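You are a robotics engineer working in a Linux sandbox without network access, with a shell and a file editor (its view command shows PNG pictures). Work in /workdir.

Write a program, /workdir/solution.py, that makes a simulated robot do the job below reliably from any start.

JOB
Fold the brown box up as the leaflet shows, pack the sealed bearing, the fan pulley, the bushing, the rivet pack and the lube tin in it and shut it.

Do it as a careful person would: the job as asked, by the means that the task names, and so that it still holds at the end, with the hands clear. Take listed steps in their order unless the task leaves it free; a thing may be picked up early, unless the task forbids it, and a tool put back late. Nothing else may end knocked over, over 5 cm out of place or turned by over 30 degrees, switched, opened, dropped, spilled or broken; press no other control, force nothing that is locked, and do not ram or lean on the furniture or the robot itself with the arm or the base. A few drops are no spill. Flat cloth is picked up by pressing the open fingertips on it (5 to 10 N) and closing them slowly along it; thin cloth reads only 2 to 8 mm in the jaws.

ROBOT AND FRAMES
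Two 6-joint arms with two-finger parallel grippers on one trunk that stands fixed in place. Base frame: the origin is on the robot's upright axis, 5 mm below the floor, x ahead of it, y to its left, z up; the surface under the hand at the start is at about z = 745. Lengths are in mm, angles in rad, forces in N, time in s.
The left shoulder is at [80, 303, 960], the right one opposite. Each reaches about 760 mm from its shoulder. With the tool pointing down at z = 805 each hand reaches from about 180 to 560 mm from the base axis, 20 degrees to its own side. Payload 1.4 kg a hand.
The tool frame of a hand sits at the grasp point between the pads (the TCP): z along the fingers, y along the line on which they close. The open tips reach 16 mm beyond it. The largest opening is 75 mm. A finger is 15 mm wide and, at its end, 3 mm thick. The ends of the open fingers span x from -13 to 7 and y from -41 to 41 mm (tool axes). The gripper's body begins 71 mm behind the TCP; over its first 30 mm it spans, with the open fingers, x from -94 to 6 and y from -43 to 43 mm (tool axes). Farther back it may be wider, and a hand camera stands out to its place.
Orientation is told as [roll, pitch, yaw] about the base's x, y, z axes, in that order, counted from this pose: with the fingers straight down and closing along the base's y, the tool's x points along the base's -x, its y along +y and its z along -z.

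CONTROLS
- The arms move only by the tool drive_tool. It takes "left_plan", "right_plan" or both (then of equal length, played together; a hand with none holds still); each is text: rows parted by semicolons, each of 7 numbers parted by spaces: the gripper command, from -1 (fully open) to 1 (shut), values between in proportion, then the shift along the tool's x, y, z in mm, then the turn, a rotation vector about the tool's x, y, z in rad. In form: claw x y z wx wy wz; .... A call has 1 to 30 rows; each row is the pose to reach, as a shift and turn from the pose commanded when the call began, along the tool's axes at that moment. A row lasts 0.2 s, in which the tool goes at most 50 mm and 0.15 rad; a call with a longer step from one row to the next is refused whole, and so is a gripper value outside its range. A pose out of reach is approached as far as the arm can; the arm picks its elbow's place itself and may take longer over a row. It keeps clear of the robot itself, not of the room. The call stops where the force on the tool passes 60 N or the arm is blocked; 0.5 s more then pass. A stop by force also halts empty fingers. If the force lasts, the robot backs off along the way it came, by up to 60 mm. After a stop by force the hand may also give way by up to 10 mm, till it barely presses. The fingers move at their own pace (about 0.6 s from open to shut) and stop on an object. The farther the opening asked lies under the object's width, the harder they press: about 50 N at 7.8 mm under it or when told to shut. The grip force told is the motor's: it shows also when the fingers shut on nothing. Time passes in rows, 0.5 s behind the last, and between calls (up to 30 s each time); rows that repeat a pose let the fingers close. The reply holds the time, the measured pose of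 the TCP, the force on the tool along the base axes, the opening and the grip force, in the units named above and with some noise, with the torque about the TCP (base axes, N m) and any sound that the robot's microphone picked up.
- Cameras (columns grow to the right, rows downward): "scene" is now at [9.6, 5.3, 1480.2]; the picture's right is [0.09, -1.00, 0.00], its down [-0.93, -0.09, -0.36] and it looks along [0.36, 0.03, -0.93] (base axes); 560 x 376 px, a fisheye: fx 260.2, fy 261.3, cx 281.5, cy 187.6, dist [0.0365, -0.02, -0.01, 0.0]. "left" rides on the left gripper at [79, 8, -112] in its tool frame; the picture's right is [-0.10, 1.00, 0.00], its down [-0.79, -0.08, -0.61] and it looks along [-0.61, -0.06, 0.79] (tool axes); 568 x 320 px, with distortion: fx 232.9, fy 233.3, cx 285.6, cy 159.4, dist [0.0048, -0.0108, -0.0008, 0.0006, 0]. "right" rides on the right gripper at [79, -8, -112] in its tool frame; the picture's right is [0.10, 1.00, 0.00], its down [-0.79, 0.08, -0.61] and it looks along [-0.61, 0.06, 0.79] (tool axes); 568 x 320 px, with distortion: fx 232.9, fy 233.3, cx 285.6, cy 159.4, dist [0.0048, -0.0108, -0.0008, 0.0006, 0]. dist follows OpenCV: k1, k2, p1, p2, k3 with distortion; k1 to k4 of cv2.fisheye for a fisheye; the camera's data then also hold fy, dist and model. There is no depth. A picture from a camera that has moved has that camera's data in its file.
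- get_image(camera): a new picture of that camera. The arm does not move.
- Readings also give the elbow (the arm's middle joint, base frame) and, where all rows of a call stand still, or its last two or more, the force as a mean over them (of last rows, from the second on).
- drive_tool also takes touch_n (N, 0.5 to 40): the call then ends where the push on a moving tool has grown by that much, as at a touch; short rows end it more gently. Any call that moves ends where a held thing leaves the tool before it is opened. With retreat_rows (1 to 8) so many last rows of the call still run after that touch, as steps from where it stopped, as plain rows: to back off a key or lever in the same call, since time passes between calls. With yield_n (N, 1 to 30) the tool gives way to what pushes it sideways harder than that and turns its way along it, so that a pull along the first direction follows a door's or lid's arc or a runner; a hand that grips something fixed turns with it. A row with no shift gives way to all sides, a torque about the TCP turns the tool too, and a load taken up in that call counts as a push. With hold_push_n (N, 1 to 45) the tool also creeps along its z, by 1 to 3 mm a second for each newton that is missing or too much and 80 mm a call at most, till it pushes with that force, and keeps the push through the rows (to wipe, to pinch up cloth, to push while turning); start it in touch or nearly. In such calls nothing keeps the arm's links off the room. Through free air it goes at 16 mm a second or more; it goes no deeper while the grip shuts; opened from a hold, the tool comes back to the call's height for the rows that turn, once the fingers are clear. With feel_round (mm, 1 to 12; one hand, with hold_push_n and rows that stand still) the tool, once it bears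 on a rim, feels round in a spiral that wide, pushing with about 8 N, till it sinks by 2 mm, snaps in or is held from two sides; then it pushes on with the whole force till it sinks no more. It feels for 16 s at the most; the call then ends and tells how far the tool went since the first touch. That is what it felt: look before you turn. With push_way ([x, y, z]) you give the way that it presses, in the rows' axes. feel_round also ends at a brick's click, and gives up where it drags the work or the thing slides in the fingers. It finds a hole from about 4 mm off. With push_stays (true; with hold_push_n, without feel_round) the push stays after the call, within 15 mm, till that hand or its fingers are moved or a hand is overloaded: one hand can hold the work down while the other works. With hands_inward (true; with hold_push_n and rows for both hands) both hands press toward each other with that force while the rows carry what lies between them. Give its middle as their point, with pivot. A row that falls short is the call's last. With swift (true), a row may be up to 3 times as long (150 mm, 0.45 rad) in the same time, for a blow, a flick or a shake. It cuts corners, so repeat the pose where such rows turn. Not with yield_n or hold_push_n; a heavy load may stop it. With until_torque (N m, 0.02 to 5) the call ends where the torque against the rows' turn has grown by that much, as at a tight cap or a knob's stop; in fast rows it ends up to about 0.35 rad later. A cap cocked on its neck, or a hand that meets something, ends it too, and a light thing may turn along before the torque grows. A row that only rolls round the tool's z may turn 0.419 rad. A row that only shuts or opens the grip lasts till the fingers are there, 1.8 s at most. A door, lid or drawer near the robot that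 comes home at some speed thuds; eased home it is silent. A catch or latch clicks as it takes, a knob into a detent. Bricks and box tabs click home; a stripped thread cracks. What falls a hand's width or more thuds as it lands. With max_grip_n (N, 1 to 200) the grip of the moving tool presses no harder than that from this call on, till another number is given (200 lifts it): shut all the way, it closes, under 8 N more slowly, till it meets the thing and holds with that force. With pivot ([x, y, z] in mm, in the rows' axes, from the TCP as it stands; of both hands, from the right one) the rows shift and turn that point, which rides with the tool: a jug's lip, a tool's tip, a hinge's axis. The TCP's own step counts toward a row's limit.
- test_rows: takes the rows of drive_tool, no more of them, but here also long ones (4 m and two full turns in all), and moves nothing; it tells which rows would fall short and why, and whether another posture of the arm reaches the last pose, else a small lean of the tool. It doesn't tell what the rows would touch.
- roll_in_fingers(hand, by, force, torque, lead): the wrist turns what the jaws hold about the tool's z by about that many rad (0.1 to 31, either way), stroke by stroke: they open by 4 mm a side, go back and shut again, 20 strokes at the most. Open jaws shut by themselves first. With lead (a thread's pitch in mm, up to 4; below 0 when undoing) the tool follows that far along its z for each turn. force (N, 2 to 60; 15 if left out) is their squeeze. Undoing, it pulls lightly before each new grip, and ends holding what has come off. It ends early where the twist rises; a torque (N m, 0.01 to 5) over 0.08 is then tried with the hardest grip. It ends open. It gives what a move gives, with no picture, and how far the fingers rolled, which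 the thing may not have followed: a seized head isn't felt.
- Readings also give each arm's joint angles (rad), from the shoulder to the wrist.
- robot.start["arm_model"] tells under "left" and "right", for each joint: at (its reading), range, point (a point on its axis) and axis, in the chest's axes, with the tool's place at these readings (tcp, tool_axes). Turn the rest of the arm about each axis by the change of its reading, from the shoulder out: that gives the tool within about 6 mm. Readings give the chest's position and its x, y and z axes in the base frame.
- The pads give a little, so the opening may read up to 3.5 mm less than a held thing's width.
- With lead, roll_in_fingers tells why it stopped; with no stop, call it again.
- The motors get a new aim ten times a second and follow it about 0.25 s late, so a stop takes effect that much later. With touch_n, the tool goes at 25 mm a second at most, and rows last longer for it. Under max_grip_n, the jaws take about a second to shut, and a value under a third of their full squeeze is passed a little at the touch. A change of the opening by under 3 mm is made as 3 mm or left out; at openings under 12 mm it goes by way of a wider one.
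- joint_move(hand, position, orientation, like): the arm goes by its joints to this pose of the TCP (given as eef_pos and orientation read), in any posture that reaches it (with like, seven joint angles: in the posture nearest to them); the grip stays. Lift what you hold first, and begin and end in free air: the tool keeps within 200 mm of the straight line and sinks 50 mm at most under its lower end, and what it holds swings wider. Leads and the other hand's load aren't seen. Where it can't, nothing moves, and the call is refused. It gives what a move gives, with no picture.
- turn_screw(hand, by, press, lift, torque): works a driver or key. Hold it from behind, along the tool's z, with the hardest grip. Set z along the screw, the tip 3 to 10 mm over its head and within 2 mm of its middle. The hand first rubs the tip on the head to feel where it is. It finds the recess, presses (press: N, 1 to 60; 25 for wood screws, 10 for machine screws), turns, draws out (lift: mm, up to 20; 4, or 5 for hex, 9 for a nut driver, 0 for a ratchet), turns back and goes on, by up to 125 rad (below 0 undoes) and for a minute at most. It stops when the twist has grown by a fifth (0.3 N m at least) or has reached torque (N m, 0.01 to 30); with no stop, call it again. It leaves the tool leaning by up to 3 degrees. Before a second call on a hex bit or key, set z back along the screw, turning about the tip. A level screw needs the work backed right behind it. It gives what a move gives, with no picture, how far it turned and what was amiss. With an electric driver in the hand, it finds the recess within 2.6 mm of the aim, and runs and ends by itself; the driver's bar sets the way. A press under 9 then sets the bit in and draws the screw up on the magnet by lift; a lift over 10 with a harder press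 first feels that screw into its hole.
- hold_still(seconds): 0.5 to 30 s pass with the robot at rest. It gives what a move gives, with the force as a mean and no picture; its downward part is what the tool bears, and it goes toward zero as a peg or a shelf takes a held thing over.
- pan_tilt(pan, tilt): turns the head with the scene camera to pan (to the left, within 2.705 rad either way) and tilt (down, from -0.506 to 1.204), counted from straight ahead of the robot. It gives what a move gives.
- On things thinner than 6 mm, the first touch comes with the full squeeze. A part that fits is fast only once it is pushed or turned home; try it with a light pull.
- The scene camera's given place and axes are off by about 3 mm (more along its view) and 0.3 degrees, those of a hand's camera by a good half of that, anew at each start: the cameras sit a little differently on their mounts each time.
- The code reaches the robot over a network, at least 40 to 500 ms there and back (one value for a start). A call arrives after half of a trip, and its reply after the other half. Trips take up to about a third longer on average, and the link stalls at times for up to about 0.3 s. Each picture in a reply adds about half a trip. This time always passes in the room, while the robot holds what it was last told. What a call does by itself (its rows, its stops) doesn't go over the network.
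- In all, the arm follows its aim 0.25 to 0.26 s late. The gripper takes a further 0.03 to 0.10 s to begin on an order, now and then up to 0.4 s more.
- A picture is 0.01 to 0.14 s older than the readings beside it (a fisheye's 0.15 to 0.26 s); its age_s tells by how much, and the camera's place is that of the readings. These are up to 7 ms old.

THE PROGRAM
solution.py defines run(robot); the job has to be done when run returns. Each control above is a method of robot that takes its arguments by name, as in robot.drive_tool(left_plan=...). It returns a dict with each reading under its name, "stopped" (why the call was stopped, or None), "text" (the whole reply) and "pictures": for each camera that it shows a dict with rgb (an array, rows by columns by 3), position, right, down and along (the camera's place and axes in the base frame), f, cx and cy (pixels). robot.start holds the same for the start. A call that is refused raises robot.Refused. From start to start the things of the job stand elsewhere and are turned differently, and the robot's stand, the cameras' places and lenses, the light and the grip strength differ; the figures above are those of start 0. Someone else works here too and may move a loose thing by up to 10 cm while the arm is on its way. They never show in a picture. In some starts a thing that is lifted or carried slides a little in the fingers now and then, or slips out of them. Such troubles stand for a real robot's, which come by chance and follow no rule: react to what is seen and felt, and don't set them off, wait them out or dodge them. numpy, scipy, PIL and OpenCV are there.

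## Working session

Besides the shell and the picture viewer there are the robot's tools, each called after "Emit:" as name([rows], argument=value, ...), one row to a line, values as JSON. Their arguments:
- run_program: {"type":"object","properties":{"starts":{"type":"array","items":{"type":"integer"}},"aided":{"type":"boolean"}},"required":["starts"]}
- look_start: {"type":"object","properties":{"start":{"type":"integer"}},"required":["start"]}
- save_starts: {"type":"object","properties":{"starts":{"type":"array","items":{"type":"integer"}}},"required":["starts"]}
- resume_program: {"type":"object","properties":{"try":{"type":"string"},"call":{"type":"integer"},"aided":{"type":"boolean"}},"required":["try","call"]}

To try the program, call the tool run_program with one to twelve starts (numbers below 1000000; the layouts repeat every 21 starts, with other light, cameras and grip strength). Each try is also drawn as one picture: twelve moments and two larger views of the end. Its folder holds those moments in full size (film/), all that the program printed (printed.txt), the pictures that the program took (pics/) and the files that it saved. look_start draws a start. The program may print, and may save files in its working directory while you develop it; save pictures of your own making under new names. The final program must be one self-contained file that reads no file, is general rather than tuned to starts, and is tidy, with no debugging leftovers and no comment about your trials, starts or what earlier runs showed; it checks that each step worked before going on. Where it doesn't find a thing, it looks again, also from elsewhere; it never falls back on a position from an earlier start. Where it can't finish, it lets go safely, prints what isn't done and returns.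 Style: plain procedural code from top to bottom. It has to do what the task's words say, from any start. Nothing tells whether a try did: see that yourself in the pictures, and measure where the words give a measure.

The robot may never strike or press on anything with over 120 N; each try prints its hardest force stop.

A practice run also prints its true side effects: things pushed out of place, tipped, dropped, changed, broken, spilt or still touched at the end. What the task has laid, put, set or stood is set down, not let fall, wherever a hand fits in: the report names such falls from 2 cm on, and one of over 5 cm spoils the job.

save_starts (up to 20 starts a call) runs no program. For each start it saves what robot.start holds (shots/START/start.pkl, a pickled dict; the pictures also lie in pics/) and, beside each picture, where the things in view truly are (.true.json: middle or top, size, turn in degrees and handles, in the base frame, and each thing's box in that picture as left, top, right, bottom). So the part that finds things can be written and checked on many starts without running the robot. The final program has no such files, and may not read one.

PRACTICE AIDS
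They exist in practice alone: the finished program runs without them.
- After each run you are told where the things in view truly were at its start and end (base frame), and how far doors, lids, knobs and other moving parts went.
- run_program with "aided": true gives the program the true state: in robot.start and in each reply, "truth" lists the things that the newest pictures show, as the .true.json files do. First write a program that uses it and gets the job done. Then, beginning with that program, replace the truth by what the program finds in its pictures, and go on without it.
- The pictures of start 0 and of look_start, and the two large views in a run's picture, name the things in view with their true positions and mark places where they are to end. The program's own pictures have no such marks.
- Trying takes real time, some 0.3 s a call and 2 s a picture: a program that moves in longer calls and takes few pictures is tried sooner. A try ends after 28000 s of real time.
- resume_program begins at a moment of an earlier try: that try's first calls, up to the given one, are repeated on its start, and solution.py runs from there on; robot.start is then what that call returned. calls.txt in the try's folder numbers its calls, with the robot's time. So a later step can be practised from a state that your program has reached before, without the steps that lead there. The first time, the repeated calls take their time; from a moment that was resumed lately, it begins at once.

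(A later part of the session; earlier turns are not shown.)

```bash
cd /workdir && ls && wc -l src/*.py
```

```text
__pycache__
brief.py
build.py
cal0.py
cal1.py
data.py
dev.py
dry.py
dry_a.txt
dry_b.txt
ed.py
ev2.pkl
ev2.py
evparts.py
exp.py
exp_full.py
exp_lid.py
exp_shut.py
final.py
flat0.py
geo.py
kin.py
lg.py
mkparts.py
mkworlds.py
mont.py
old
parts.pkl
parts.py
pics
rec.py
relook.py
runs
shots
solution.py
src
start0
strokes.py
stub.py
sync.py
t1.py
t10.py
t2.py
t3.py
t4.py
t5.py
t6.py
t7.py
t8.py
t9.py
tab.py
tips.py
top.py
v
worlds
    77 src/a_base.py
   135 src/b_arm.py
   113 src/c_box.py
   171 src/d_room.py
   245 src/e_move.py
   272 src/f_see.py
   216 src/g_find.py
   224 src/g_look.py
   308 src/h_carry.py
   216 src/i_work.py
   456 src/j_fold.py
   105 src/k_run.py
  2538 total
```

```bash
cd /workdir && cat src/j_fold.py
```

```text
# ---------------------------------------------------------------- folding

SET = 0.59                      # the share of a fold that stays when it has been held for some seconds
PINCH_PRESS = 33.0


def crease_point(name, option, finger, spot, roll, gap, force=(0, 0)):
    """The jaws lie across a crease, with the tip of the outer (1) or inner (-1) finger at a spot.

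    The spot and the force are counted outward and upward from the crease; the roll leans the hand inward.
    """
    along, flip, pitch = option
    hinge, axis, outward, up = hinge_frame(name)
    R = turn(axis, roll) @ hand_axes(flip * outward, pitch)
    return place(hinge + along * axis + spot[0] * outward + spot[1] * up, R,
                 fingertip(finger * flip * gap / 2, pitch), gap, force[0] * outward + force[1] * up)


def crease_options(alongs, *more):
    return list(product(alongs, (1, -1), PITCHES, *more))


def crease_cost(along, flip, pitch, roll=-0.35):
    return abs(along) / 200 + abs(pitch - 0.2) / 2 + abs(roll + 0.35) / 2


def polar(radius, angle):
    return radius * vec(np.cos(angle), np.sin(angle))


def pinch_point(name, option, anchor, roll, gap, press=0.0, order=None, push=0.0):
    """The inner fingertip stands this far inside a crease, and the hand is rolled about it."""
    p, R, _, force = crease_point(name, option, -1, (-anchor, CARD / 2), roll, gap, (-push, -press))
    return p, R, order or gap, force


def pinch_task(name, width, roll):
    def keys(*option):
        return [shifted(pinch_point(name, option, 67 - width, 15 * DEG, 75), 55 * EZ),
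                pinch_point(name, option, 67 - width, 0, 75, PINCH_PRESS),
                pinch_point(name, option, 67 - width, roll, 65, PINCH_PRESS - 4),
                pinch_point(name, option, 45, 28 * DEG, 25, PINCH_PRESS - 4)]

    return crease_options((-25, 0, 25)), keys, crease_cost


def pinch(arm, name, option, width, start, angle, roll, flat):
    """One stroke toward an angle: one fingertip pins the card while the other carries the panel's edge over.

    Returns the angle that the stroke should have reached, or 0 if the edge got away.
    """
    anchor = min(67 - width * np.cos(start), 48)
    drop = 3.2 if flat else np.clip(7 - width * np.sin(start), -2, 3.2)

    def at(*arguments):
        return pinch_point(name, option, anchor, *arguments)

    def tilt_now():
        return option[1] * tool_pose(arm)[1][2, 1]

    rolls = np.linspace(0, roll, 8)[1:]
    slants = np.arcsin(np.minimum(np.sin(start) + anchor / width * np.sin(rolls), 0.995))
    gaps = anchor * np.cos(rolls) + width * np.cos(slants)
    least = anchor * np.cos(roll) + max(width * np.cos(angle - roll), 2) + 1
    move(arm, shifted(at(0, 75), 45 * EZ), shifted(at(-drop / 75, 75), 8 * EZ), step=10, free=True)
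    move(arm, *[at(-drop / 75, 75, press) for press in (0, 4, PINCH_PRESS)], step=3)
    if flat and tilt_now() > -2 / 75:
        move(arm, at(-4.6 / 75, 75, PINCH_PRESS))
    first = min(grip(arm, 45, 9), gaps[0])
    if flat:
        # Only friction lifts a flat edge: the jaws go on closing, so that they squeeze as hard as the inner tip holds.
        rolls = np.r_[np.linspace(tilt_now(), 12 * DEG, 6), np.linspace(12 * DEG, roll, 6)[1:]]
        gaps = first - width - anchor + anchor * np.cos(rolls) + np.sqrt(width ** 2 - (anchor * np.sin(rolls)) ** 2)
        orders = gaps - np.interp(rolls / DEG, (-2, 3, 12, 30), (6, 9.5, 13, 16))
        points = [at(*state, PINCH_PRESS + world.edge_push, order, world.edge_push) for *state, order in zip(rolls, gaps, orders)]
        move(arm, points[0], *points[:6], max_grip_n=30)
        lifted = arm.read_grip > 4
        show(arm, "edge %.0f %s" % (world.edge_push, vec(first, arm.read_gap, arm.read_grip)), fingertip(-option[1] * arm.read_gap / 2, option[2]))  # DEV
        move(arm, *points[6:], hold=2)
    else:
        move(arm, *[at(now, gap, PINCH_PRESS, max(gap - 14, least), world.edge_push / 3)
                    for now, gap in zip(rolls, gaps)], step=8, hold=2, max_grip_n=11)
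    reached = min(roll + slants[-1], angle) if arm.read_grip > 2 else 28 * DEG * (flat and lifted)
    slid = (at(roll, arm.read_gap)[0] - tool_pose(arm)[0]) @ hinge_frame(name)[2]
    world.edge_push = np.clip(world.edge_push + (-2 if slid > 15 else 4.5 * (flat and not reached)), -2, 11)
    if reached and anchor > 37 and angle > roll + np.pi / 2:
        gap = (anchor * np.sin(angle) + CARD / 2 * (1 + np.cos(angle))) / np.sin(angle - roll)
        move(arm, at(roll, gap, PINCH_PRESS, gap - 2), step=3, hold=2, max_grip_n=25)
        reached = angle
    if reached == angle:
        wait(8)
    show(arm, "pinch %.0f %s want %.0f" % (anchor, vec(first, arm.read_gap, arm.read_grip, slid), reached / DEG), fingertip(-option[1] * arm.read_gap / 2, option[2]))  # DEV
    move(arm, at(roll - 3 * DEG, 75, 20), at(roll - 11 * DEG, 75, 3), shifted(at(15 * DEG, 75), 6 * EZ), step=5)
    move(arm, shifted(at(15 * DEG, 75), 55 * EZ), free=True)
    return reached


def fold_panel(name, angle):
    """Fold a panel to an angle, stroke by stroke."""
    width = PANELS[name].width * world.x[SIZE]
    arm, option = take_places("fold the " + name, pinch_task(name, width, 31 * DEG))
    pose = world.x[POSE]
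    for _ in range(8):
        reached = pinch(arm, name, option, width, angle_of(name), angle, 31 * DEG)
        expect(name, reached * (SET if reached == angle else 0.5))
        look(arm)
        if reached == angle or pose_distance(pose, world.x[POSE]) > 25:
            break
    if reached == angle:
        world.full_strokes.append(name)
    if world.full_strokes.count(name) > 1 and angle_of(name) > SET * angle / 2:
        world.x[crease(name)] = SET * angle         # seen edge-on, an upright panel shows its angle poorly
    leave(arm)


def lift_inner_wall():
    arm, option = take_places("lift the inner wall", pinch_task("wall top", 53, 42 * DEG))
    expect("inner wall", 0.5 * pinch(arm, "wall top", option, 53, front_angles()[1], 75 * DEG, 42 * DEG))
    look(arm)
    leave(arm)


EAR_SPOTS = {(x, y): 0.2 * (y < 0) for x in (-50, 0, 50) for y in (-155, 200, 280)}


def fold_ear(name, angle):
    """Take an ear loosely between the jaws from above and twist it round its crease, with its side wall upright."""
    side = PANELS[name].parent
    start, first_side = angle_of(name), angle_of(side)

    def at(option, now, gap=8.0, side_angle=np.pi / 2):
        flip, lean, heading = option
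        hinge, axis, outward, inward = hinge_frame(name, with_angles({side: side_angle}))
        along = blend(outward, inward, now)
        R = turn(blend(EX, EY, heading), lean) @ hand_axes(flip * unit(cross(along, EZ)))
        return place(hinge + 37 * along, R, vec(-8, 0, 16), gap + 20 * abs(R[:, 1] @ axis))

    def keys(*option):
        first = at(option, start, 30, first_side)
        return [shifted(first, 55 * EZ), first] + [at(option, now) for now in np.linspace(start, angle, 4)[1:]]

    options = list(product((1, -1), vec(0, 7, 14, 20) * DEG, np.arange(-150, -29, 30) * DEG))
    arm, option = take_places("fold the " + name, (options, keys, lambda _, lean, __: 2 * lean),
                              holding(EAR_SPOTS, 18), [name])
    move(arm, keys(*option)[1], at(option, start), step=10, hold=1, free=True, max_grip_n=40)
    work(arm, [at(option, now) for now in np.linspace(start, angle, 19)], 14)
    show(arm, "ear", vec(-8, 0, 16))  # DEV
    wait(7)
    stays = SET * (angle - 5 * DEG)
    work(arm, [at(option, now, gap) for now, gap in np.linspace((angle, 8), (stays, 36), 8)[1:]], 16)
    move(arm, shifted(arm.aim, 40 * EZ), shifted(arm.aim, 60 * EZ, 75))
    expect(name, stays)
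    expect(side, 79 * DEG, 5 * DEG)
    look(arm)
    leave(arm)


def front_angles():
    wall, top, inner = (world.x[crease(name)] for name in FRONT)
    return wall, top + inner


FLOOR_SPOTS = {(x, y): abs(x) / 400 + 0.25 * (y > 90) for x in (-30, 0, 30) for y in (25, 50, 70, 115)}


def raise_front():
    """Take the lifted inner wall between the pads and carry it up till the front wall stands."""
    wall, hem = front_angles()

    def at(option, wall, gap=0.0, pull=0.0):
        slope = 48 * DEG + wall / 2
        return crease_point("front wall", option, 1, polar(55, wall) + polar(27, slope), slope - np.pi / 2, gap,
                            polar(pull, wall + np.pi / 2))

    def under(option, away):
        slope = max(wall + hem, 50 * DEG)
        edge = polar(55, wall) + polar(46, wall + hem) - (0, CARD / 2)
        spot = edge - polar(min((edge[1] - 1) / np.sin(slope), 22), slope) + away
        return crease_point("front wall", option, 1, spot, slope - np.pi / 2, 36)

    def keys(*option):
        return [under(option, (35, 45)), under(option, (2, 0)), at(option, 60 * DEG, 40),
                at(option, 90 * DEG)]

    arm, option = take_places("raise the front wall", (crease_options((-25, 0, 25)), keys, crease_cost),
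                              holding(FLOOR_SPOTS, 25), FRONT)
    move(arm, under(option, (24, 1)), step=10, free=True)
    move(arm, under(option, (1, 0)), step=5)
    show(arm, "under", fingertip(option[1] * 18, option[2]))  # DEV
    work(arm, between(arm.aim, at(option, wall), 8), max_grip_n=30, hold=2)
    show(arm, "clamp %s" % arm.read_gap, fingertip(0, option[2]))  # DEV
    bend(arm, [at(option, now, pull=3.5) for now in np.linspace(wall + 0.1, 90 * DEG, 15)])
    wait(7)
    work(arm, [at(option, now * DEG) for now in (80, 70, 60)], 12)
    grip(arm, 40, 30)
    move(arm, shifted(arm.aim, 45 * EZ, 75))
    expect("front wall", 48 * DEG)
    expect("inner wall", hem)
    look(arm)
    leave(arm)


HEM_ROLL = -28 * DEG
RAIL, RAIL_PITCH = vec(-84, 0, -66), -28 * DEG      # the gripper's far rail, and the pitch that sets it on a wall


def hem_push(option, wall, hem, effort=1.0, away=(0, 0)):
    """The inner fingertip pushes on the inner wall, and the outer finger is just outside the front wall."""
    slope = (wall + hem) / DEG
    spot = polar(55, wall) + polar(35, wall + hem) + polar(CARD / 2, wall + hem - np.pi / 2) + away
    gap = np.interp(slope, (180, 200), (42, 35))
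    force = effort * polar(np.interp(slope, (100, 170, 205), (1.5, 7, 12)), min(slope + 100, 270) * DEG)
    return crease_point("front wall", option, -1, spot, HEM_ROLL, gap, force)


def hem_squeeze(option, share):
    """The outer fingertip stays on the front wall while the jaws shut and the hand comes upright."""
    roll = (1 - share) * HEM_ROLL
    return crease_point("front wall", option, 1, (CARD / 2, 23), roll, 36 - 27 * share, polar(14, roll - np.pi / 2))


def hem_press(option, press, gap=0.0):
    """The jaws are round the doubled front wall, and the gripper's rail presses on its top."""
    p, R, _, force = crease_point("front wall", (*option[:2], RAIL_PITCH), 0, (-3.5, 17), 0.0, gap, (0, -press))
    return p, R, gap, np.r_[force[:3], RAIL]


def roll_hem():
    """Push the inner wall over the ears, squeeze it against the front wall and press its tabs home."""
    wall, hem = front_angles()

    def keys(*option):
        return [hem_push(option, wall, hem, 0, (15, lift)) for lift in (45, 5)] \
            + [hem_push(option, np.pi / 2, np.pi / 2), hem_squeeze(option, 1), hem_press(option, 50)]

    options = [(-flip * along, flip, pitch) for along, flip, pitch in crease_options((40, 55))]
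    arm, option = take_places("roll the inner wall over", (options, keys, lambda _, __, pitch: abs(pitch) / 2),
                              holding(FLOOR_SPOTS, 22), FRONT + FRONT_EARS)
    move(arm, keys(*option)[1], step=10, free=True, max_grip_n=200)
    hems = np.maximum(np.linspace(55 * DEG, 120 * DEG, 14), hem)
    work(arm, [hem_push(option, *state) for state in np.linspace((wall, hem, 0.5), (82 * DEG, hems[0], 1), 8)]
         + [hem_push(option, 85 * DEG, now) for now in hems], 9, hold=3)
    for effort in (1.4, 1.8):
        hem_state(arm, "down")  # DEV
        if tool_point(arm, fingertip(0, option[2]))[2] > box_point(0, 0, 35)[2]:
            work(arm, [hem_push(option, 85 * DEG, hems[-1], effort)], hold=4)
    hem_state(arm, "down")  # DEV
    squeezes = [hem_squeeze(option, share) for share in np.linspace(0, 1, 9)]
    work(arm, [(p, R, (gap - 4) * (gap > 16), force) for p, R, gap, force in squeezes], 4, hold=10)
    hem_state(arm, "squeeze")  # DEV
    if 5 < arm.read_gap < 21:
        lock_hem(arm, option)
    move(arm, shifted(arm.aim, 0))
    move(arm, shifted(arm.aim, 0, 40.0 if world.locked else 75.0), hold=2, max_grip_n=30)
    move(arm, shifted(arm.aim, 70 * EZ), step=10)
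    angles = (90, 82, 98, 90, 90, 89, 89) if world.locked else (50, 25, 72)
    for name, angle in zip(FRONT + FRONT_EARS + WALLS[:2], angles):
        expect(name, angle * DEG, DEG if world.locked else 7 * DEG)
    leave(arm)


def lock_hem(arm, option):
    """Squeeze the walls together, ease the grip so that they can slide in it, and press till the tabs click."""
    clicks = world.clicks
    work(arm, [hem_press(option, 6)], 4, hold=2, max_grip_n=4)
    for _ in range(3):
        work(arm, [hem_press(option, 4)], hold=9, max_grip_n=200)
        hem_state(arm, "tight")  # DEV
        for force in (14, 26, 36, 45, 54, 54):
            work(arm, [hem_press(option, force)], hold=9, max_grip_n=4)
            hem_state(arm, "press %d" % force)  # DEV
            if world.clicks - clicks >= 2:
                world.locked = True
                return


def lid_angles():
    return vec(world.x[crease("back wall")], world.x[crease("lid")])


def lid_ridge(wall, lid):
    """Where the flap's crease is, counted from the back wall's crease."""
    return polar(48, wall) + polar(173, wall + lid)


TRAY_SPOTS = {(x, y): abs(x) / 200 for x in (-30, 0, 30) for y in (-40, -20, 0, 30)}


def lift_lid():
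    """Lift the lid by its upright flap, so that a finger gets under it."""
    flap, top = world.x[crease("flap")], 70 * DEG

    def at(option, slope, gap):
        roll = max(slope + flap - 92 * DEG, -40 * DEG)
        spot = lid_ridge(0.8 * slope, 0.2 * slope) + polar(18, slope + flap) + polar(min(gap / 2, 9), roll)
        return crease_point("back wall", option, 1, spot, roll, gap)

    def keys(*option):
        first = at(option, 0, 30)
        return [shifted(first, -55 * first[1][:, 2]), first, at(option, top, 0)]

    arm, option = take_places("lift the lid", (crease_options((-25, 0, 25)), keys, crease_cost),
                              holding(TRAY_SPOTS, 15), LID)
    move(arm, at(option, 0, 30), step=10, free=True)
    grip(arm, 0, 20)
    work(arm, [at(option, now, 0) for now in np.linspace(0, top, 10)], 15)
    wait(7)
    work(arm, [at(option, now, 0) for now in np.linspace(top, 0.35 * top, 6)], 15)
    grip(arm, 40, 20)
    move(arm, shifted(arm.aim, -50 * arm.aim[1][:, 2], 75))
    expect("back wall", 26 * DEG)
    expect("lid", 0, 3 * DEG)
    look(arm)
    leave(arm)


def lid_push(option, angles, away=0.0, force=(0, 0), gap=0.0):
    """A fingertip lies against the lid's outer face near the flap; the other one takes over as the lid sinks."""
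    along, twist, pitch = option
    hinge, axis, outward, up = hinge_frame("back wall")
    slope = np.sum(angles)
    lean = np.interp(slope / DEG, (20, 90), (36, 25)) * DEG
    spot = lid_ridge(*angles) - polar(26, max(slope, np.pi / 2 - lean)) + polar(CARD / 2 + away, slope - np.pi / 2)
    R = turn(axis, -lean - 17 * DEG * abs(np.sin(twist))) @ turn(outward, pitch) @ turn(EZ, twist) @ hand_axes(-axis)
    first, second = (vec(6 * np.cos(twist), side * np.sign(twist) * gap / 2, 16) for side in (1, -1))
    normal = blend(outward, up, slope - np.pi / 2)
    sunk = max(normal @ R @ (first - second), 0)
    tip = hinge + along * axis + spot[0] * outward + max(spot[1], 14) * up + sunk * normal
    return tip - R @ first, R, gap, np.r_[force[0] * outward + force[1] * up, second if sunk else first]


LID_OPTIONS = list(product((-20, 0, 20), vec(-90, -60, -30, 0, 30, 60, 90) * DEG, vec(-25, -12, 0, 12, 25) * DEG))


def lid_cost(along, _, pitch):
    return abs(along) / 100 + abs(pitch) / 2


def raise_back():
    """Push the lid up from behind till the back wall stands, and keep it there to set the creases."""
    start, end = np.minimum(lid_angles(), vec(20, 0) * DEG), vec(90, 25) * DEG

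    def keys(*option):
        first = lid_push(option, start, 12)
        return [shifted(first, 45 * hinge_frame("back wall")[2] + 15 * EZ), first,
                lid_push(option, end / 2), lid_push(option, end)]

    arm, option = take_places("raise the back wall", (LID_OPTIONS, keys, lid_cost), holding(TRAY_SPOTS, 15), LID)
    move(arm, keys(*option)[1], step=10, free=True)
    work(arm, [lid_push(option, now) for now in np.r_[np.linspace(start, (end[0], 15 * DEG), 14), [end]]], 14)
    wait(9)
    work(arm, [lid_push(option, now) for now in np.linspace(end, 0.4 * end, 8)], 25)
    move(arm, shifted(arm.aim, 60 * hinge_frame("back wall")[2]))
    expect("back wall", 48 * DEG)
    expect("lid", 11 * DEG, 4 * DEG)
    leave(arm)


def straddle(option, slope, ahead, depth, force=(0, 0), gap=58.0, finger=1, slid=0.0):
    """The inner fingertip lies on the sloping lid; the outer one is this far ahead of its end and under its face."""
    tilt = np.arcsin(depth / gap)
    spot = (slid - 183, 48) + polar(173 + ahead, slope * DEG) + polar(CARD / 2 - depth, slope * DEG + np.pi / 2)
    if finger < 0:
        spot = spot - polar(gap, slope * DEG - tilt)
    return crease_point("front wall", option, finger, spot, slope * DEG - tilt, gap, force)


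def front_stop(option, away=0.0, height=30.0):
    """The shut fingers stand against the outside of the front wall."""
    return crease_point("front wall", option, 0, (5 + away, height), -38 * DEG, 0.0)


def back_stop(option, away=0.0, force=(0, 0), height=27.0):
    """The shut fingers lean against the top of the back wall."""
    hinge, axis, outward, up = hinge_frame("back wall")
    R = turn(axis, -7 * DEG) @ turn(outward, option[2]) @ hand_axes(-np.sign(option[1]) * outward)
    return place(hinge + (10 + away) * outward + (height + 20) * up, R, vec(-6, 0, -4), 0.0,
                 force[0] * outward + force[1] * up)


OVER = vec(90, 45) * DEG


def swing_keys(*option):
    first = lid_push(option, np.minimum(lid_angles(), vec(45, 8) * DEG), 20, gap=55)
    return [shifted(first, 45 * hinge_frame("back wall")[2]), first, lid_push(option, OVER, gap=55),
            lid_push(option, vec(90, 62) * DEG, gap=55), back_stop(option, 0, (-9, -5))]


def tuck_keys(*option):
    return [front_stop(option, 30, 70), front_stop(option), straddle(option, 42, 32, 24),
            straddle(option, 12, -10, 30, (-8, -2)), straddle(option, 0, 12, -8, (0, -14), 75, -1)]


SWING = [option for option in LID_OPTIONS if abs(option[1]) > 1], swing_keys, lid_cost
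TUCK = crease_options([0]), tuck_keys, crease_cost


def plan_shutting(parts):
    """The rating, arm and option for the hand in front of the box, and those for the hand behind it."""
    return [(ranked(*task, [arm], parts, card_blocks(LID)) or [(0, arm, None)])[0]
            for task, arm in ((TUCK, world.front_arm), (SWING, other(world.front_arm)))]


def place_for_shutting(pull):
    place_box([TUCK, SWING], lambda: min(plan[0] for plan in plan_shutting([])), pull)


def shut_lid():
    """Swing the lid over, bend its flap in behind the front wall and press it home."""
    def both(front_points, back_points, rows):
        paths = [[point for a, b in zip([arm.aim] + points, points) for point in between(a, b, rows)]
                 for arm, points in ((front, front_points), (back, back_points))]
        room = 0 if front.in_step and back.in_step else 16 * hinge_frame("back wall")[2]    # they came too close
        play_joints([track(front, paths[0]), track(back, [(p + room, *others) for p, *others in paths[1]])])
        front.aim, back.aim = front_points[-1], back_points[-1]
        show(front, "f", fingertip(grasp[1] * front.read_gap / 2, grasp[2])); show(back, " b", back.aim[3][3:]); take_view(front)  # DEV

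    place_for_shutting(0.3)
    (_, front, grasp), (_, back, option) = plan_shutting(part_blocks())
    if not (grasp and option):
        raise Failed("the arms have no room to shut the lid")
    log("plan shut", np.round(grasp, 1), np.round(option, 1))  # DEV
    start = np.minimum(lid_angles(), vec(45, 8) * DEG)
    travel(front, front_stop(grasp, 30, 70))
    move(front, front_stop(grasp), max_grip_n=40)
    travel(back, swing_keys(*option)[0])
    look(back)
    move(back, swing_keys(*option)[1], step=10, free=True)
    move(back, *[lid_push(option, now, gap=55) for now in np.linspace(start, OVER, 8)[1:]],
         lid_push(option, vec(90, 62) * DEG, 0, (0, -2), 55), step=14)
    expect("back wall", 85 * DEG, 3 * DEG)
    expect("lid", 62 * DEG)
    look(back)
    move(front, front_stop(grasp, 30), front_stop(grasp, 35, 150), straddle(grasp, 42, 32, 30), step=20)
    move(front, straddle(grasp, 21, 32, 24, (0, -1), finger=-1), step=8)
    show(front, "on", fingertip(grasp[1] * 29, grasp[2]))  # DEV
    move(back, shifted(back.aim, 25 * EZ + 20 * hinge_frame("back wall")[2]), back_stop(option, 40, height=80),
         back_stop(option, 25), step=15)
    expect("lid", 72 * DEG)
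    look(front)
    both([front.aim], [back_stop(option, -3, (-2, -1))], 5)
    both([straddle(grasp, 21, 14, 25, (-2, -2), slid=6), straddle(grasp, 21, -10, 30, (-8, -3), slid=12)],
         [back_stop(option, -6, (-4, -3)), back_stop(option, -12, (-10, -5))], 5)
    both([straddle(grasp, 11, -10, 30, (-8, -3), slid=14)], [back_stop(option, -14, (-10, -5))], 5)
    both([straddle(grasp, 7, -2, 18, (-7, -8), 62, slid=14), straddle(grasp, 0, 12, -8, (0, -14), 75, -1, slid=14)],
         [back_stop(option, -14, (-9, -5)), back_stop(option, -14, (-4, -5))], 5)
    wait(8)
    both([shifted(front.aim, 0), shifted(front.aim, 50 * EZ)], [back.aim, back.aim], 5)
    move(back, back_stop(option, -14), back_stop(option, 30), back_stop(option, 40, height=80), step=6)
    for name in LID[:2]:
        expect(name, np.pi / 2)
    expect("flap", 85 * DEG)
    leave(back)
```

```bash
cd /workdir && cat src/a_base.py src/c_box.py src/e_move.py
```

```text
"""Fold the spares box, pack the five parts into it and shut it.

Lengths are in mm, forces in N, angles in rad. The box frame has its origin in the middle of the
floor panel, y toward the lid and z up. Most geometry functions also take stacks of their arguments.
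"""
import re
from itertools import product
from types import SimpleNamespace

import cv2
import numpy as np
from scipy.spatial.transform import Rotation

EX, EY, EZ = np.eye(3)
TOOL_DOWN = np.diag([-1.0, 1.0, -1.0])
DEG = np.pi / 180

world = SimpleNamespace()


class Failed(Exception):
    """A step could not be completed."""


# ---------------------------------------------------------------- geometry

def vec(*values):
    return np.array(values, float)


def norm(v):
    return np.sqrt(dot(v, v))


def dot(a, b):
    return (a * b).sum(-1)


def unit(v):
    return v / np.maximum(norm(v), 1e-9)[..., None]


def cross(a, b):
    return a[..., [1, 2, 0]] * b[..., [2, 0, 1]] - a[..., [2, 0, 1]] * b[..., [1, 2, 0]]


def apply(R, v):
    return (R @ v[..., None])[..., 0]


def inverse(R):
    return np.swapaxes(R, -1, -2)


def blend(a, b, angle):
    """The direction that lies at this angle from a toward b."""
    return np.cos(angle)[..., None] * a + np.sin(angle)[..., None] * b


def rot(vector):
    angle = norm(vector)[..., None, None]
    K = cross(np.eye(3), unit(vector)[..., None, :])
    return np.eye(3) + np.sin(angle) * K + (1 - np.cos(angle)) * (K @ K)


def turn(axis, angle):
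    return rot(axis * np.asarray(angle)[..., None])


def rotvec(R):
    return Rotation.from_matrix(R).as_rotvec()


def wrap(angle):
    return (angle + np.pi) % (2 * np.pi) - np.pi


# ---------------------------------------------------------------- box model

CARD = 3.0


def panel(name, parent, hinge, outward, outline):
    outline = np.c_[outline, np.zeros(len(outline))]
    if cross(outline, np.roll(outline, -1, 0))[:, 2].sum() < 0:
        outline = outline[::-1]
    hinge = vec(*hinge, 0)
    return SimpleNamespace(name=name, parent=parent, hinge=hinge, outward=outward, outline=outline,
                           axis=cross(outward, EZ), width=((outline - hinge) @ outward).max())


def blank_panels():
    """The panels of the flat blank, each after the one that it hangs on."""
    def whole(*half):
        return list(half) + [(-x, y) for x, y in half[::-1]]

    panels = [
        panel("floor", None, (0, 0), EY, whole((101.5, -91.5), (101.5, 91.5))),
        panel("front wall", "floor", (0, -91.5), -EY, whole((103, -91.5), (103, -139.5))),
        panel("wall top", "front wall", (0, -139.5), -EY, whole((99.5, -139.5), (99.5, -146.4))),
        panel("inner wall", "wall top", (0, -146.4), -EY, whole((99.5, -146.4), (98, -192.7))),
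        panel("back wall", "floor", (0, 91.5), EY, whole((101, 91.5), (101, 139.6))),
        panel("lid", "back wall", (0, 139.6), EY, whole((96.5, 139.6), (96.5, 312.6))),
        panel("flap", "lid", (0, 312.6), EY, whole((90.5, 312.6), (79, 352.5)))]
    for side, sign in (("left", -1), ("right", 1)):
        for name, parent, hinge, outward, outline in (
                ("side", "floor", (101.5, 0), EX,
                 [(101.5, -88.2), (149.6, -88.2), (149.6, 88.2), (101.5, 88.2)]),
                ("front ear", side + " side", (127, -88.2), -EY,
                 [(105.5, -88.2), (105.5, -146), (139, -146), (148.7, -127), (148.7, -88.2)]),
                ("back ear", side + " side", (126, 88.2), EY,
                 [(104.5, 88.2), (104.5, 144), (138, 144), (147.3, 125), (147.3, 88.2)]),
                ("wing", "lid", (96.5, 240), EX,
                 [(96.5, 145), (108, 151), (121, 163), (135.5, 190), (135.5, 292), (96.5, 307)])):
            panels.append(panel(side + " " + name, parent, vec(*hinge) * [sign, 1],
                                outward * [sign, 1, 1], np.array(outline) * [sign, 1]))
    for index, item in enumerate(panels):
        item.index = index
    return {item.name: item for item in panels}


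PANELS = blank_panels()
WALLS = ["left side", "right side", "front wall"]
FRONT = ["front wall", "wall top", "inner wall"]
FRONT_EARS = ["left front ear", "right front ear"]
LID = ["back wall", "lid", "flap", "left wing", "right wing"]

# The estimated state: both arms' calibration, the head camera's error, and the box's pose,
# its size against the drawing and its crease angles.
HEAD, BOX, SIZE, CREASES = slice(60, 66), slice(66, 70), 70, slice(71, 71 + len(PANELS))
POSE = [66, 67, 69]             # the box's x, y and yaw


def crease(name):
    """Where a panel's angle is kept in the state."""
    return CREASES.start + PANELS[name].index


def box_pose(x=None):
    x = world.x if x is None else x
    return x[..., BOX][..., :3], turn(EZ, x[..., BOX][..., 3])


def box_point(*point):
    origin, R = box_pose()
    return origin + world.x[SIZE] * R @ vec(*point)


def panel_frames(x):
    """For each panel, the shift and turn that take it from the flat blank to its place."""
    frames = {"floor": box_pose(x)}
    for item in list(PANELS.values())[1:]:
        shift, R = frames[item.parent]
        turned = R @ turn(item.axis, x[..., crease(item.name)])
        frames[item.name] = shift + x[..., SIZE, None] * ((R - turned) @ item.hinge), turned
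    return frames


def hinge_frame(name, x=None):
    """A crease's middle and axis, the direction of its panel when flat, and the parent's normal."""
    item = PANELS[name]
    shift, R = panel_frames(world.x if x is None else x)[item.parent]
    return shift + world.x[SIZE] * R @ item.hinge, R @ item.axis, R @ item.outward, R[:, 2]


def with_angles(angles):
    x = world.x.copy()
    for name, angle in angles.items():
        x[crease(name)] = angle
    return x


def move_box(pose):
    """Note that the box has come to this pose with what it holds."""
    origin, change = box_pose()[0].copy(), pose - world.x[POSE]
    for part in (world.parts[name] for name in world.packed):
        part.centre = origin + change * [1, 1, 0] + turn(EZ, change[2]) @ (part.centre - origin)
        part.yaw += change[2]
    world.x[POSE] = pose


def angle_of(*names):
    return sum(world.x[crease(name)] for name in names)


def expect(name, angle, doubt=7 * DEG):
    """Take a crease to be near this angle till the next look."""
    world.x[crease(name)], world.doubts[name] = angle, doubt


# ---------------------------------------------------------------- motion

REST_JOINTS = vec(-0.15, -0.45, 2.25, 1.25, np.pi / 2, 0)


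def call(name, **arguments):
    reply = getattr(world.robot, name)(**arguments)
    if "left_eef_pos" in reply:
        for arm in world.arms:
            read_arm(arm, reply)
    world.clicks += str(reply.get("heard")).count("click")
    world.last = reply  # DEV
    note_truth(reply)  # DEV
    [log("HEARD", line) for line in reply["text"].split("\n") if re.search("sound|hear|click|thud", line)]  # DEV
    return reply


def friction_lead(arm, load, way):
    """How far the command has to run ahead for each joint to move the given way."""
    learnt = np.where(way > 0, arm.extra[0], arm.extra[1])
    return way * (FRICTION + LOAD_FRICTION * np.abs(load)) + learnt


def plan_commands(arm, joints, gaps, forces):
    """Joint commands that allow for friction, sag and the force to be exerted."""
    weight, push = joint_loads(arm, joints, forces)
    push = push / np.maximum(strain(arm, joints, push), 1)[:, None]
    at, way, run, ways = true_joints(arm), arm.way, np.zeros(6), []
    for q, rising in zip(joints, np.diff(norm(push), prepend=np.inf) > 0.5):
        moving = np.abs(q - at) > 0.0015
        run = np.where(moving, np.where(np.sign(q - at) == way, run, 0) + np.abs(q - at), run)
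        way = np.where(moving, np.sign(q - at), 0 if rising else way)
        at = np.where(moving, q, at)
        ways.append(way)
    lead = friction_lead(arm, weight + push, np.array(ways)) + push / STIFFNESS
    read = joints - joint_error(world.x[arm.cal], weight + STIFFNESS * lead)
    low = np.maximum(arm.limits[:, 0] + 0.01, [-3, -3, FOREARM_BEND + 0.1, -3, 0, -3])
    commands = np.c_[np.clip(read + lead, low, arm.limits[:, 1] - 0.01), gaps]
    return SimpleNamespace(commands=commands, way=way, run=run, read=read[-1])


def send_rows(arms, commands, **options):
    """Play joint commands (rows by arms by 7) in one call; returns how many of them were played."""
    plans = {}
    for k, arm in enumerate(arms):
        (p0, R0), (p, R) = chain(arm, arm.command)[:2], chain(arm, commands[:, k, :6])[:2]
        rows = np.c_[np.clip(1 - commands[:, k, 6] / 37.5, -1, 1), (p - p0) @ R0, rotvec(R0.T @ R)]
        plans[arm.hand + "_plan"] = ";".join(" ".join("%.5f" % v for v in row) for row in rows)
    reply = call("drive_tool", **plans, **options)
    why = reply["stopped"] or " ".join(reply[key] for key in reply if "out of reach" in key)
    row = re.search(r"row (\d+)", why)
    played = min(int(row[1]), len(commands)) if row else len(commands)
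    for k, arm in enumerate(arms):
        arm.command, arm.gap = commands[played - 1, k, :6], commands[played - 1, k, 6]
        arm.in_step &= not why
    why and log("CUT", why)  # DEV
    if reply["stopped"] or re.search(r"short by \d\d", why):
        recover(arms, reply["stopped"])
    return played if reply["stopped"] else len(commands)


def wait(seconds):
    stopped = call("hold_still", seconds=seconds)["stopped"]
    if stopped:
        recover(world.arms, stopped)


def recover(arms, stopped):
    """Take up the commands again after a call was cut short; only the loss of a touch is harmless."""
    harmful = stopped and ("left the tool" not in stopped or any(arm.load for arm in arms))
    reply = call("hold_still", seconds=1)
    for arm in world.arms if harmful else arms:
        recover_command(arm, reply)
    if harmful:
        raise Failed("a move was cut short: " + stopped)


def recover_command(arm, reply):
    """After a stop, work out the pose that the robot now aims at from the force that it reads."""
    p, _, points, axes = chain(arm, arm.q)
    torque = 1e-3 * cross(axes, p - points) @ reply[arm.hand + "_contact_force"] \
        + axes @ reply[arm.hand + "_wrist_torque"]
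    arm.command, arm.in_step = arm.q - torque / STIFFNESS, False
    arm.aim = here(arm)


def send_commands(arms, commands, **options):
    """Play joint commands, with as many rows between them and in as many calls as it takes."""
    while len(commands):
        knots = np.concatenate([[[np.r_[arm.command, arm.gap] for arm in arms]], commands])
        size = np.abs(np.diff(knots[..., :6], axis=0)).max((1, 2)) / 0.2
        for k, arm in enumerate(arms):
            p, R = chain(arm, knots[:, k, :6])[:2]
            size = np.maximum.reduce([size, norm(np.diff(p, axis=0)) / 47,
                                      norm(rotvec(inverse(R[:-1]) @ R[1:])) / 0.142])
        rows = np.concatenate([np.linspace(a, b, int(s) + 2)[1:] for a, b, s in zip(knots, knots[1:], size)])
        commands = rows[send_rows(arms, rows[:30], **options):]


def play_joints(tracks, hold=0, free=False, **options):
    """Follow (arm, joints, gaps, forces) tracks together. Free moves also teach the joint friction."""
    arms = [track[0] for track in tracks]
    plans = [plan_commands(*track) for track in tracks]
    rows = np.arange(max(len(plan.commands) for plan in plans) + hold)
    send_commands(arms, np.stack([plan.commands.take(rows, 0, mode="clip") for plan in plans], 1), **options)
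    for arm, plan in zip(arms, plans):
        arm.way = plan.way
        if free and arm.in_step:
            change = 0.4 * np.clip(plan.read - arm.q, -0.02, 0.02) * (plan.run > 0.03)
            arm.extra = arm.extra + [change * (plan.way > 0), change * (plan.way < 0)]


def track(arm, path):
    p, R, gaps, forces = (values[0] for values in stack([path]))
    joints = true_joints_for(arm, p, R)
    if joint_margin(arm, joints).min() < -0.2:
        raise Failed("a pose is out of the %s arm's reach" % arm.hand)
    return arm, joints, gaps, forces


def play(arm, path, **options):
    """Follow a path of (position, axes, gap, force) points, one every 0.2 s."""
    play_joints([track(arm, path)], **options)
    arm.aim = path[-1]


def place(point, R, tool, gap, force=np.zeros(3)):
    """The path point that has this point of the tool at that point of the room."""
    return point - R @ tool, R, gap, np.r_[force, tool]


def between(start, end, count):
    turning = rotvec(end[1] @ start[1].T)
    shares = np.arange(1, count + 1) / count
    gaps = start[2] + (end[2] - start[2]) * shares
    gaps *= (gaps > 12) | (end[2] > 0)                  # the jaws skip small orders, so they are shut in one step
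    return [(start[0] + (end[0] - start[0]) * t, rot(turning * t) @ start[1], gap, start[3] + (end[3] - start[3]) * t)
            for t, gap in zip(shares, gaps)]


def through(start, points, step):
    """A path from a start (left out) through the points, in steps of about this length."""
    path = [start]
    for end in points:
        last = path[-1]
        size = max(norm(end[0] - last[0]), 80 * norm(rotvec(end[1] @ last[1].T))) / step
        path += between(last, end, int(max(size, norm(end[3][:3] - last[3][:3]) / 9)) + 1)
    return path[1:]


def here(arm):
    return (*tool_pose(arm), arm.gap, NO_FORCE)


def shifted(point, shift, gap=None):
    return point[0] + shift, point[1], point[2] if gap is None else gap, np.r_[0, 0, 0, point[3][3:]]


def move(arm, *points, step=15.0, **options):
    play(arm, through(arm.aim, points, step), **options)


def grip(arm, gap, force):
    """Work the fingers alone; returns the opening that they come to."""
    rows = np.array([[np.r_[arm.command, gap]]] * 5)
    rows[0, 0, 5] -= 0.008 * (arm.way[5] or 1)          # a row that moves does not wait for the jaws
    send_rows([arm], rows, max_grip_n=force)
    arm.aim = (*arm.aim[:2], gap, arm.aim[3])
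    return arm.read_gap


def joint_line(knots, step):
    return np.concatenate([np.linspace(a, b, int(np.abs(b - a).max() / step) + 2)[1:]
                           for a, b in zip(knots, knots[1:])])


def find_route(arm, start, goal, gap, blocks):
    """Joint-space corners of a clear route; near its ends it may pass as close as they lie."""
    ends = np.array([start, goal])
    room, tips = clearance(arm, ends, gap, blocks), true_chain(arm, ends)[0]

    def clear(a, b):
        q = joint_line([a, b], 0.04)
        away = norm(true_chain(arm, q)[0][:, None] - tips)
        wanted = np.minimum((np.minimum(room, 12) - 4 + 0.2 * away).min(1), 25)
        return (clearance(arm, q, gap, blocks) > wanted).all()

    if clear(start, goal):
        return [start, goal]
    lifts = [np.zeros(6), vec(0, -0.2, 0.05, 0.1, 0, 0), vec(0, -0.45, 0.15, 0.15, 0, 0)]
    firsts, lasts = ([q for q in (np.clip(end + lift, *(arm.limits + [0.15, -0.15]).T) for lift in lifts)
                      if clear(end, q)] for end in ends)
    random = np.random.default_rng(0)
    for spread in (0, 0.2, 0.4, 0.7):
        vias = start + (goal - start) * random.uniform(0.2, 0.8, (60, 1)) \
            + spread * (random.normal(size=(60, 6)) - [0, 1.2, 0, 0, 0, 0])
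        vias = vias[(joint_margin(arm, vias) > 0.1) & (clearance(arm, vias, gap, blocks) > 30)]
        middles = [[q] for q in sorted(vias, key=lambda q: norm(q - ends).sum())[:12]] if spread else [[]]
        for middle, first, last in product(middles, firsts, lasts):
            knots = [first] + middle + [last]
            if all(clear(a, b) for a, b in zip(knots, knots[1:])):
                return [start] + knots + [goal]
    raise Failed("the %s arm has no clear route" % arm.hand)


def travel_joints(arm, goal, gap=None):
    gap = arm.gap if gap is None else gap
    route = find_route(arm, true_joints(arm), goal, max(gap, arm.read_gap), everything_but(arm))
    joints = joint_line(route, 0.01)
    p, R = true_chain(arm, joints)[:2]
    steps = np.maximum.reduce([norm(np.diff(p, axis=0)) / 40, np.abs(np.diff(joints, axis=0)).max(1) / 0.16,
                               norm(np.diff(R, axis=0).reshape(-1, 9)) / 0.17])
    rows = np.r_[np.nonzero(np.diff(np.floor(np.r_[0, np.cumsum(steps)] + 0.5)))[0], -1]
    play_joints([(arm, joints[rows], np.full(len(rows), gap), NO_FORCE)], hold=1, free=True)
    arm.aim = (p[-1], R[-1], gap, NO_FORCE)


def travel(arm, point):
    """Go to a point in free air by a clear route."""
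    travel_joints(arm, true_joints_for(arm, *point[:2]), point[2])
    if not arm.in_step:
        take_control(arm)
        move(arm, shifted(point, 0), hold=1)


def at_rest(arm):
    return np.abs(true_joints(arm) - REST_JOINTS).max() < 0.15


def rest(arm):
    if not at_rest(arm):
        travel_joints(arm, REST_JOINTS)
    if not arm.in_step:
        take_control(arm)


def take_control(arm):
    """Make the robot's own idea of the commanded pose known, by commanding the present one."""
    p, R = arm.read_p + 5 * EZ, arm.read_R
    call("joint_move", hand=arm.hand, position=p.tolist(), like=np.insert(arm.q, 2, 0).tolist(),
         orientation=Rotation.from_matrix(R @ TOOL_DOWN).as_euler("xyz").tolist())
    arm.command, arm.in_step = solve_joints(arm, p, R), True
    arm.aim = here(arm)
```

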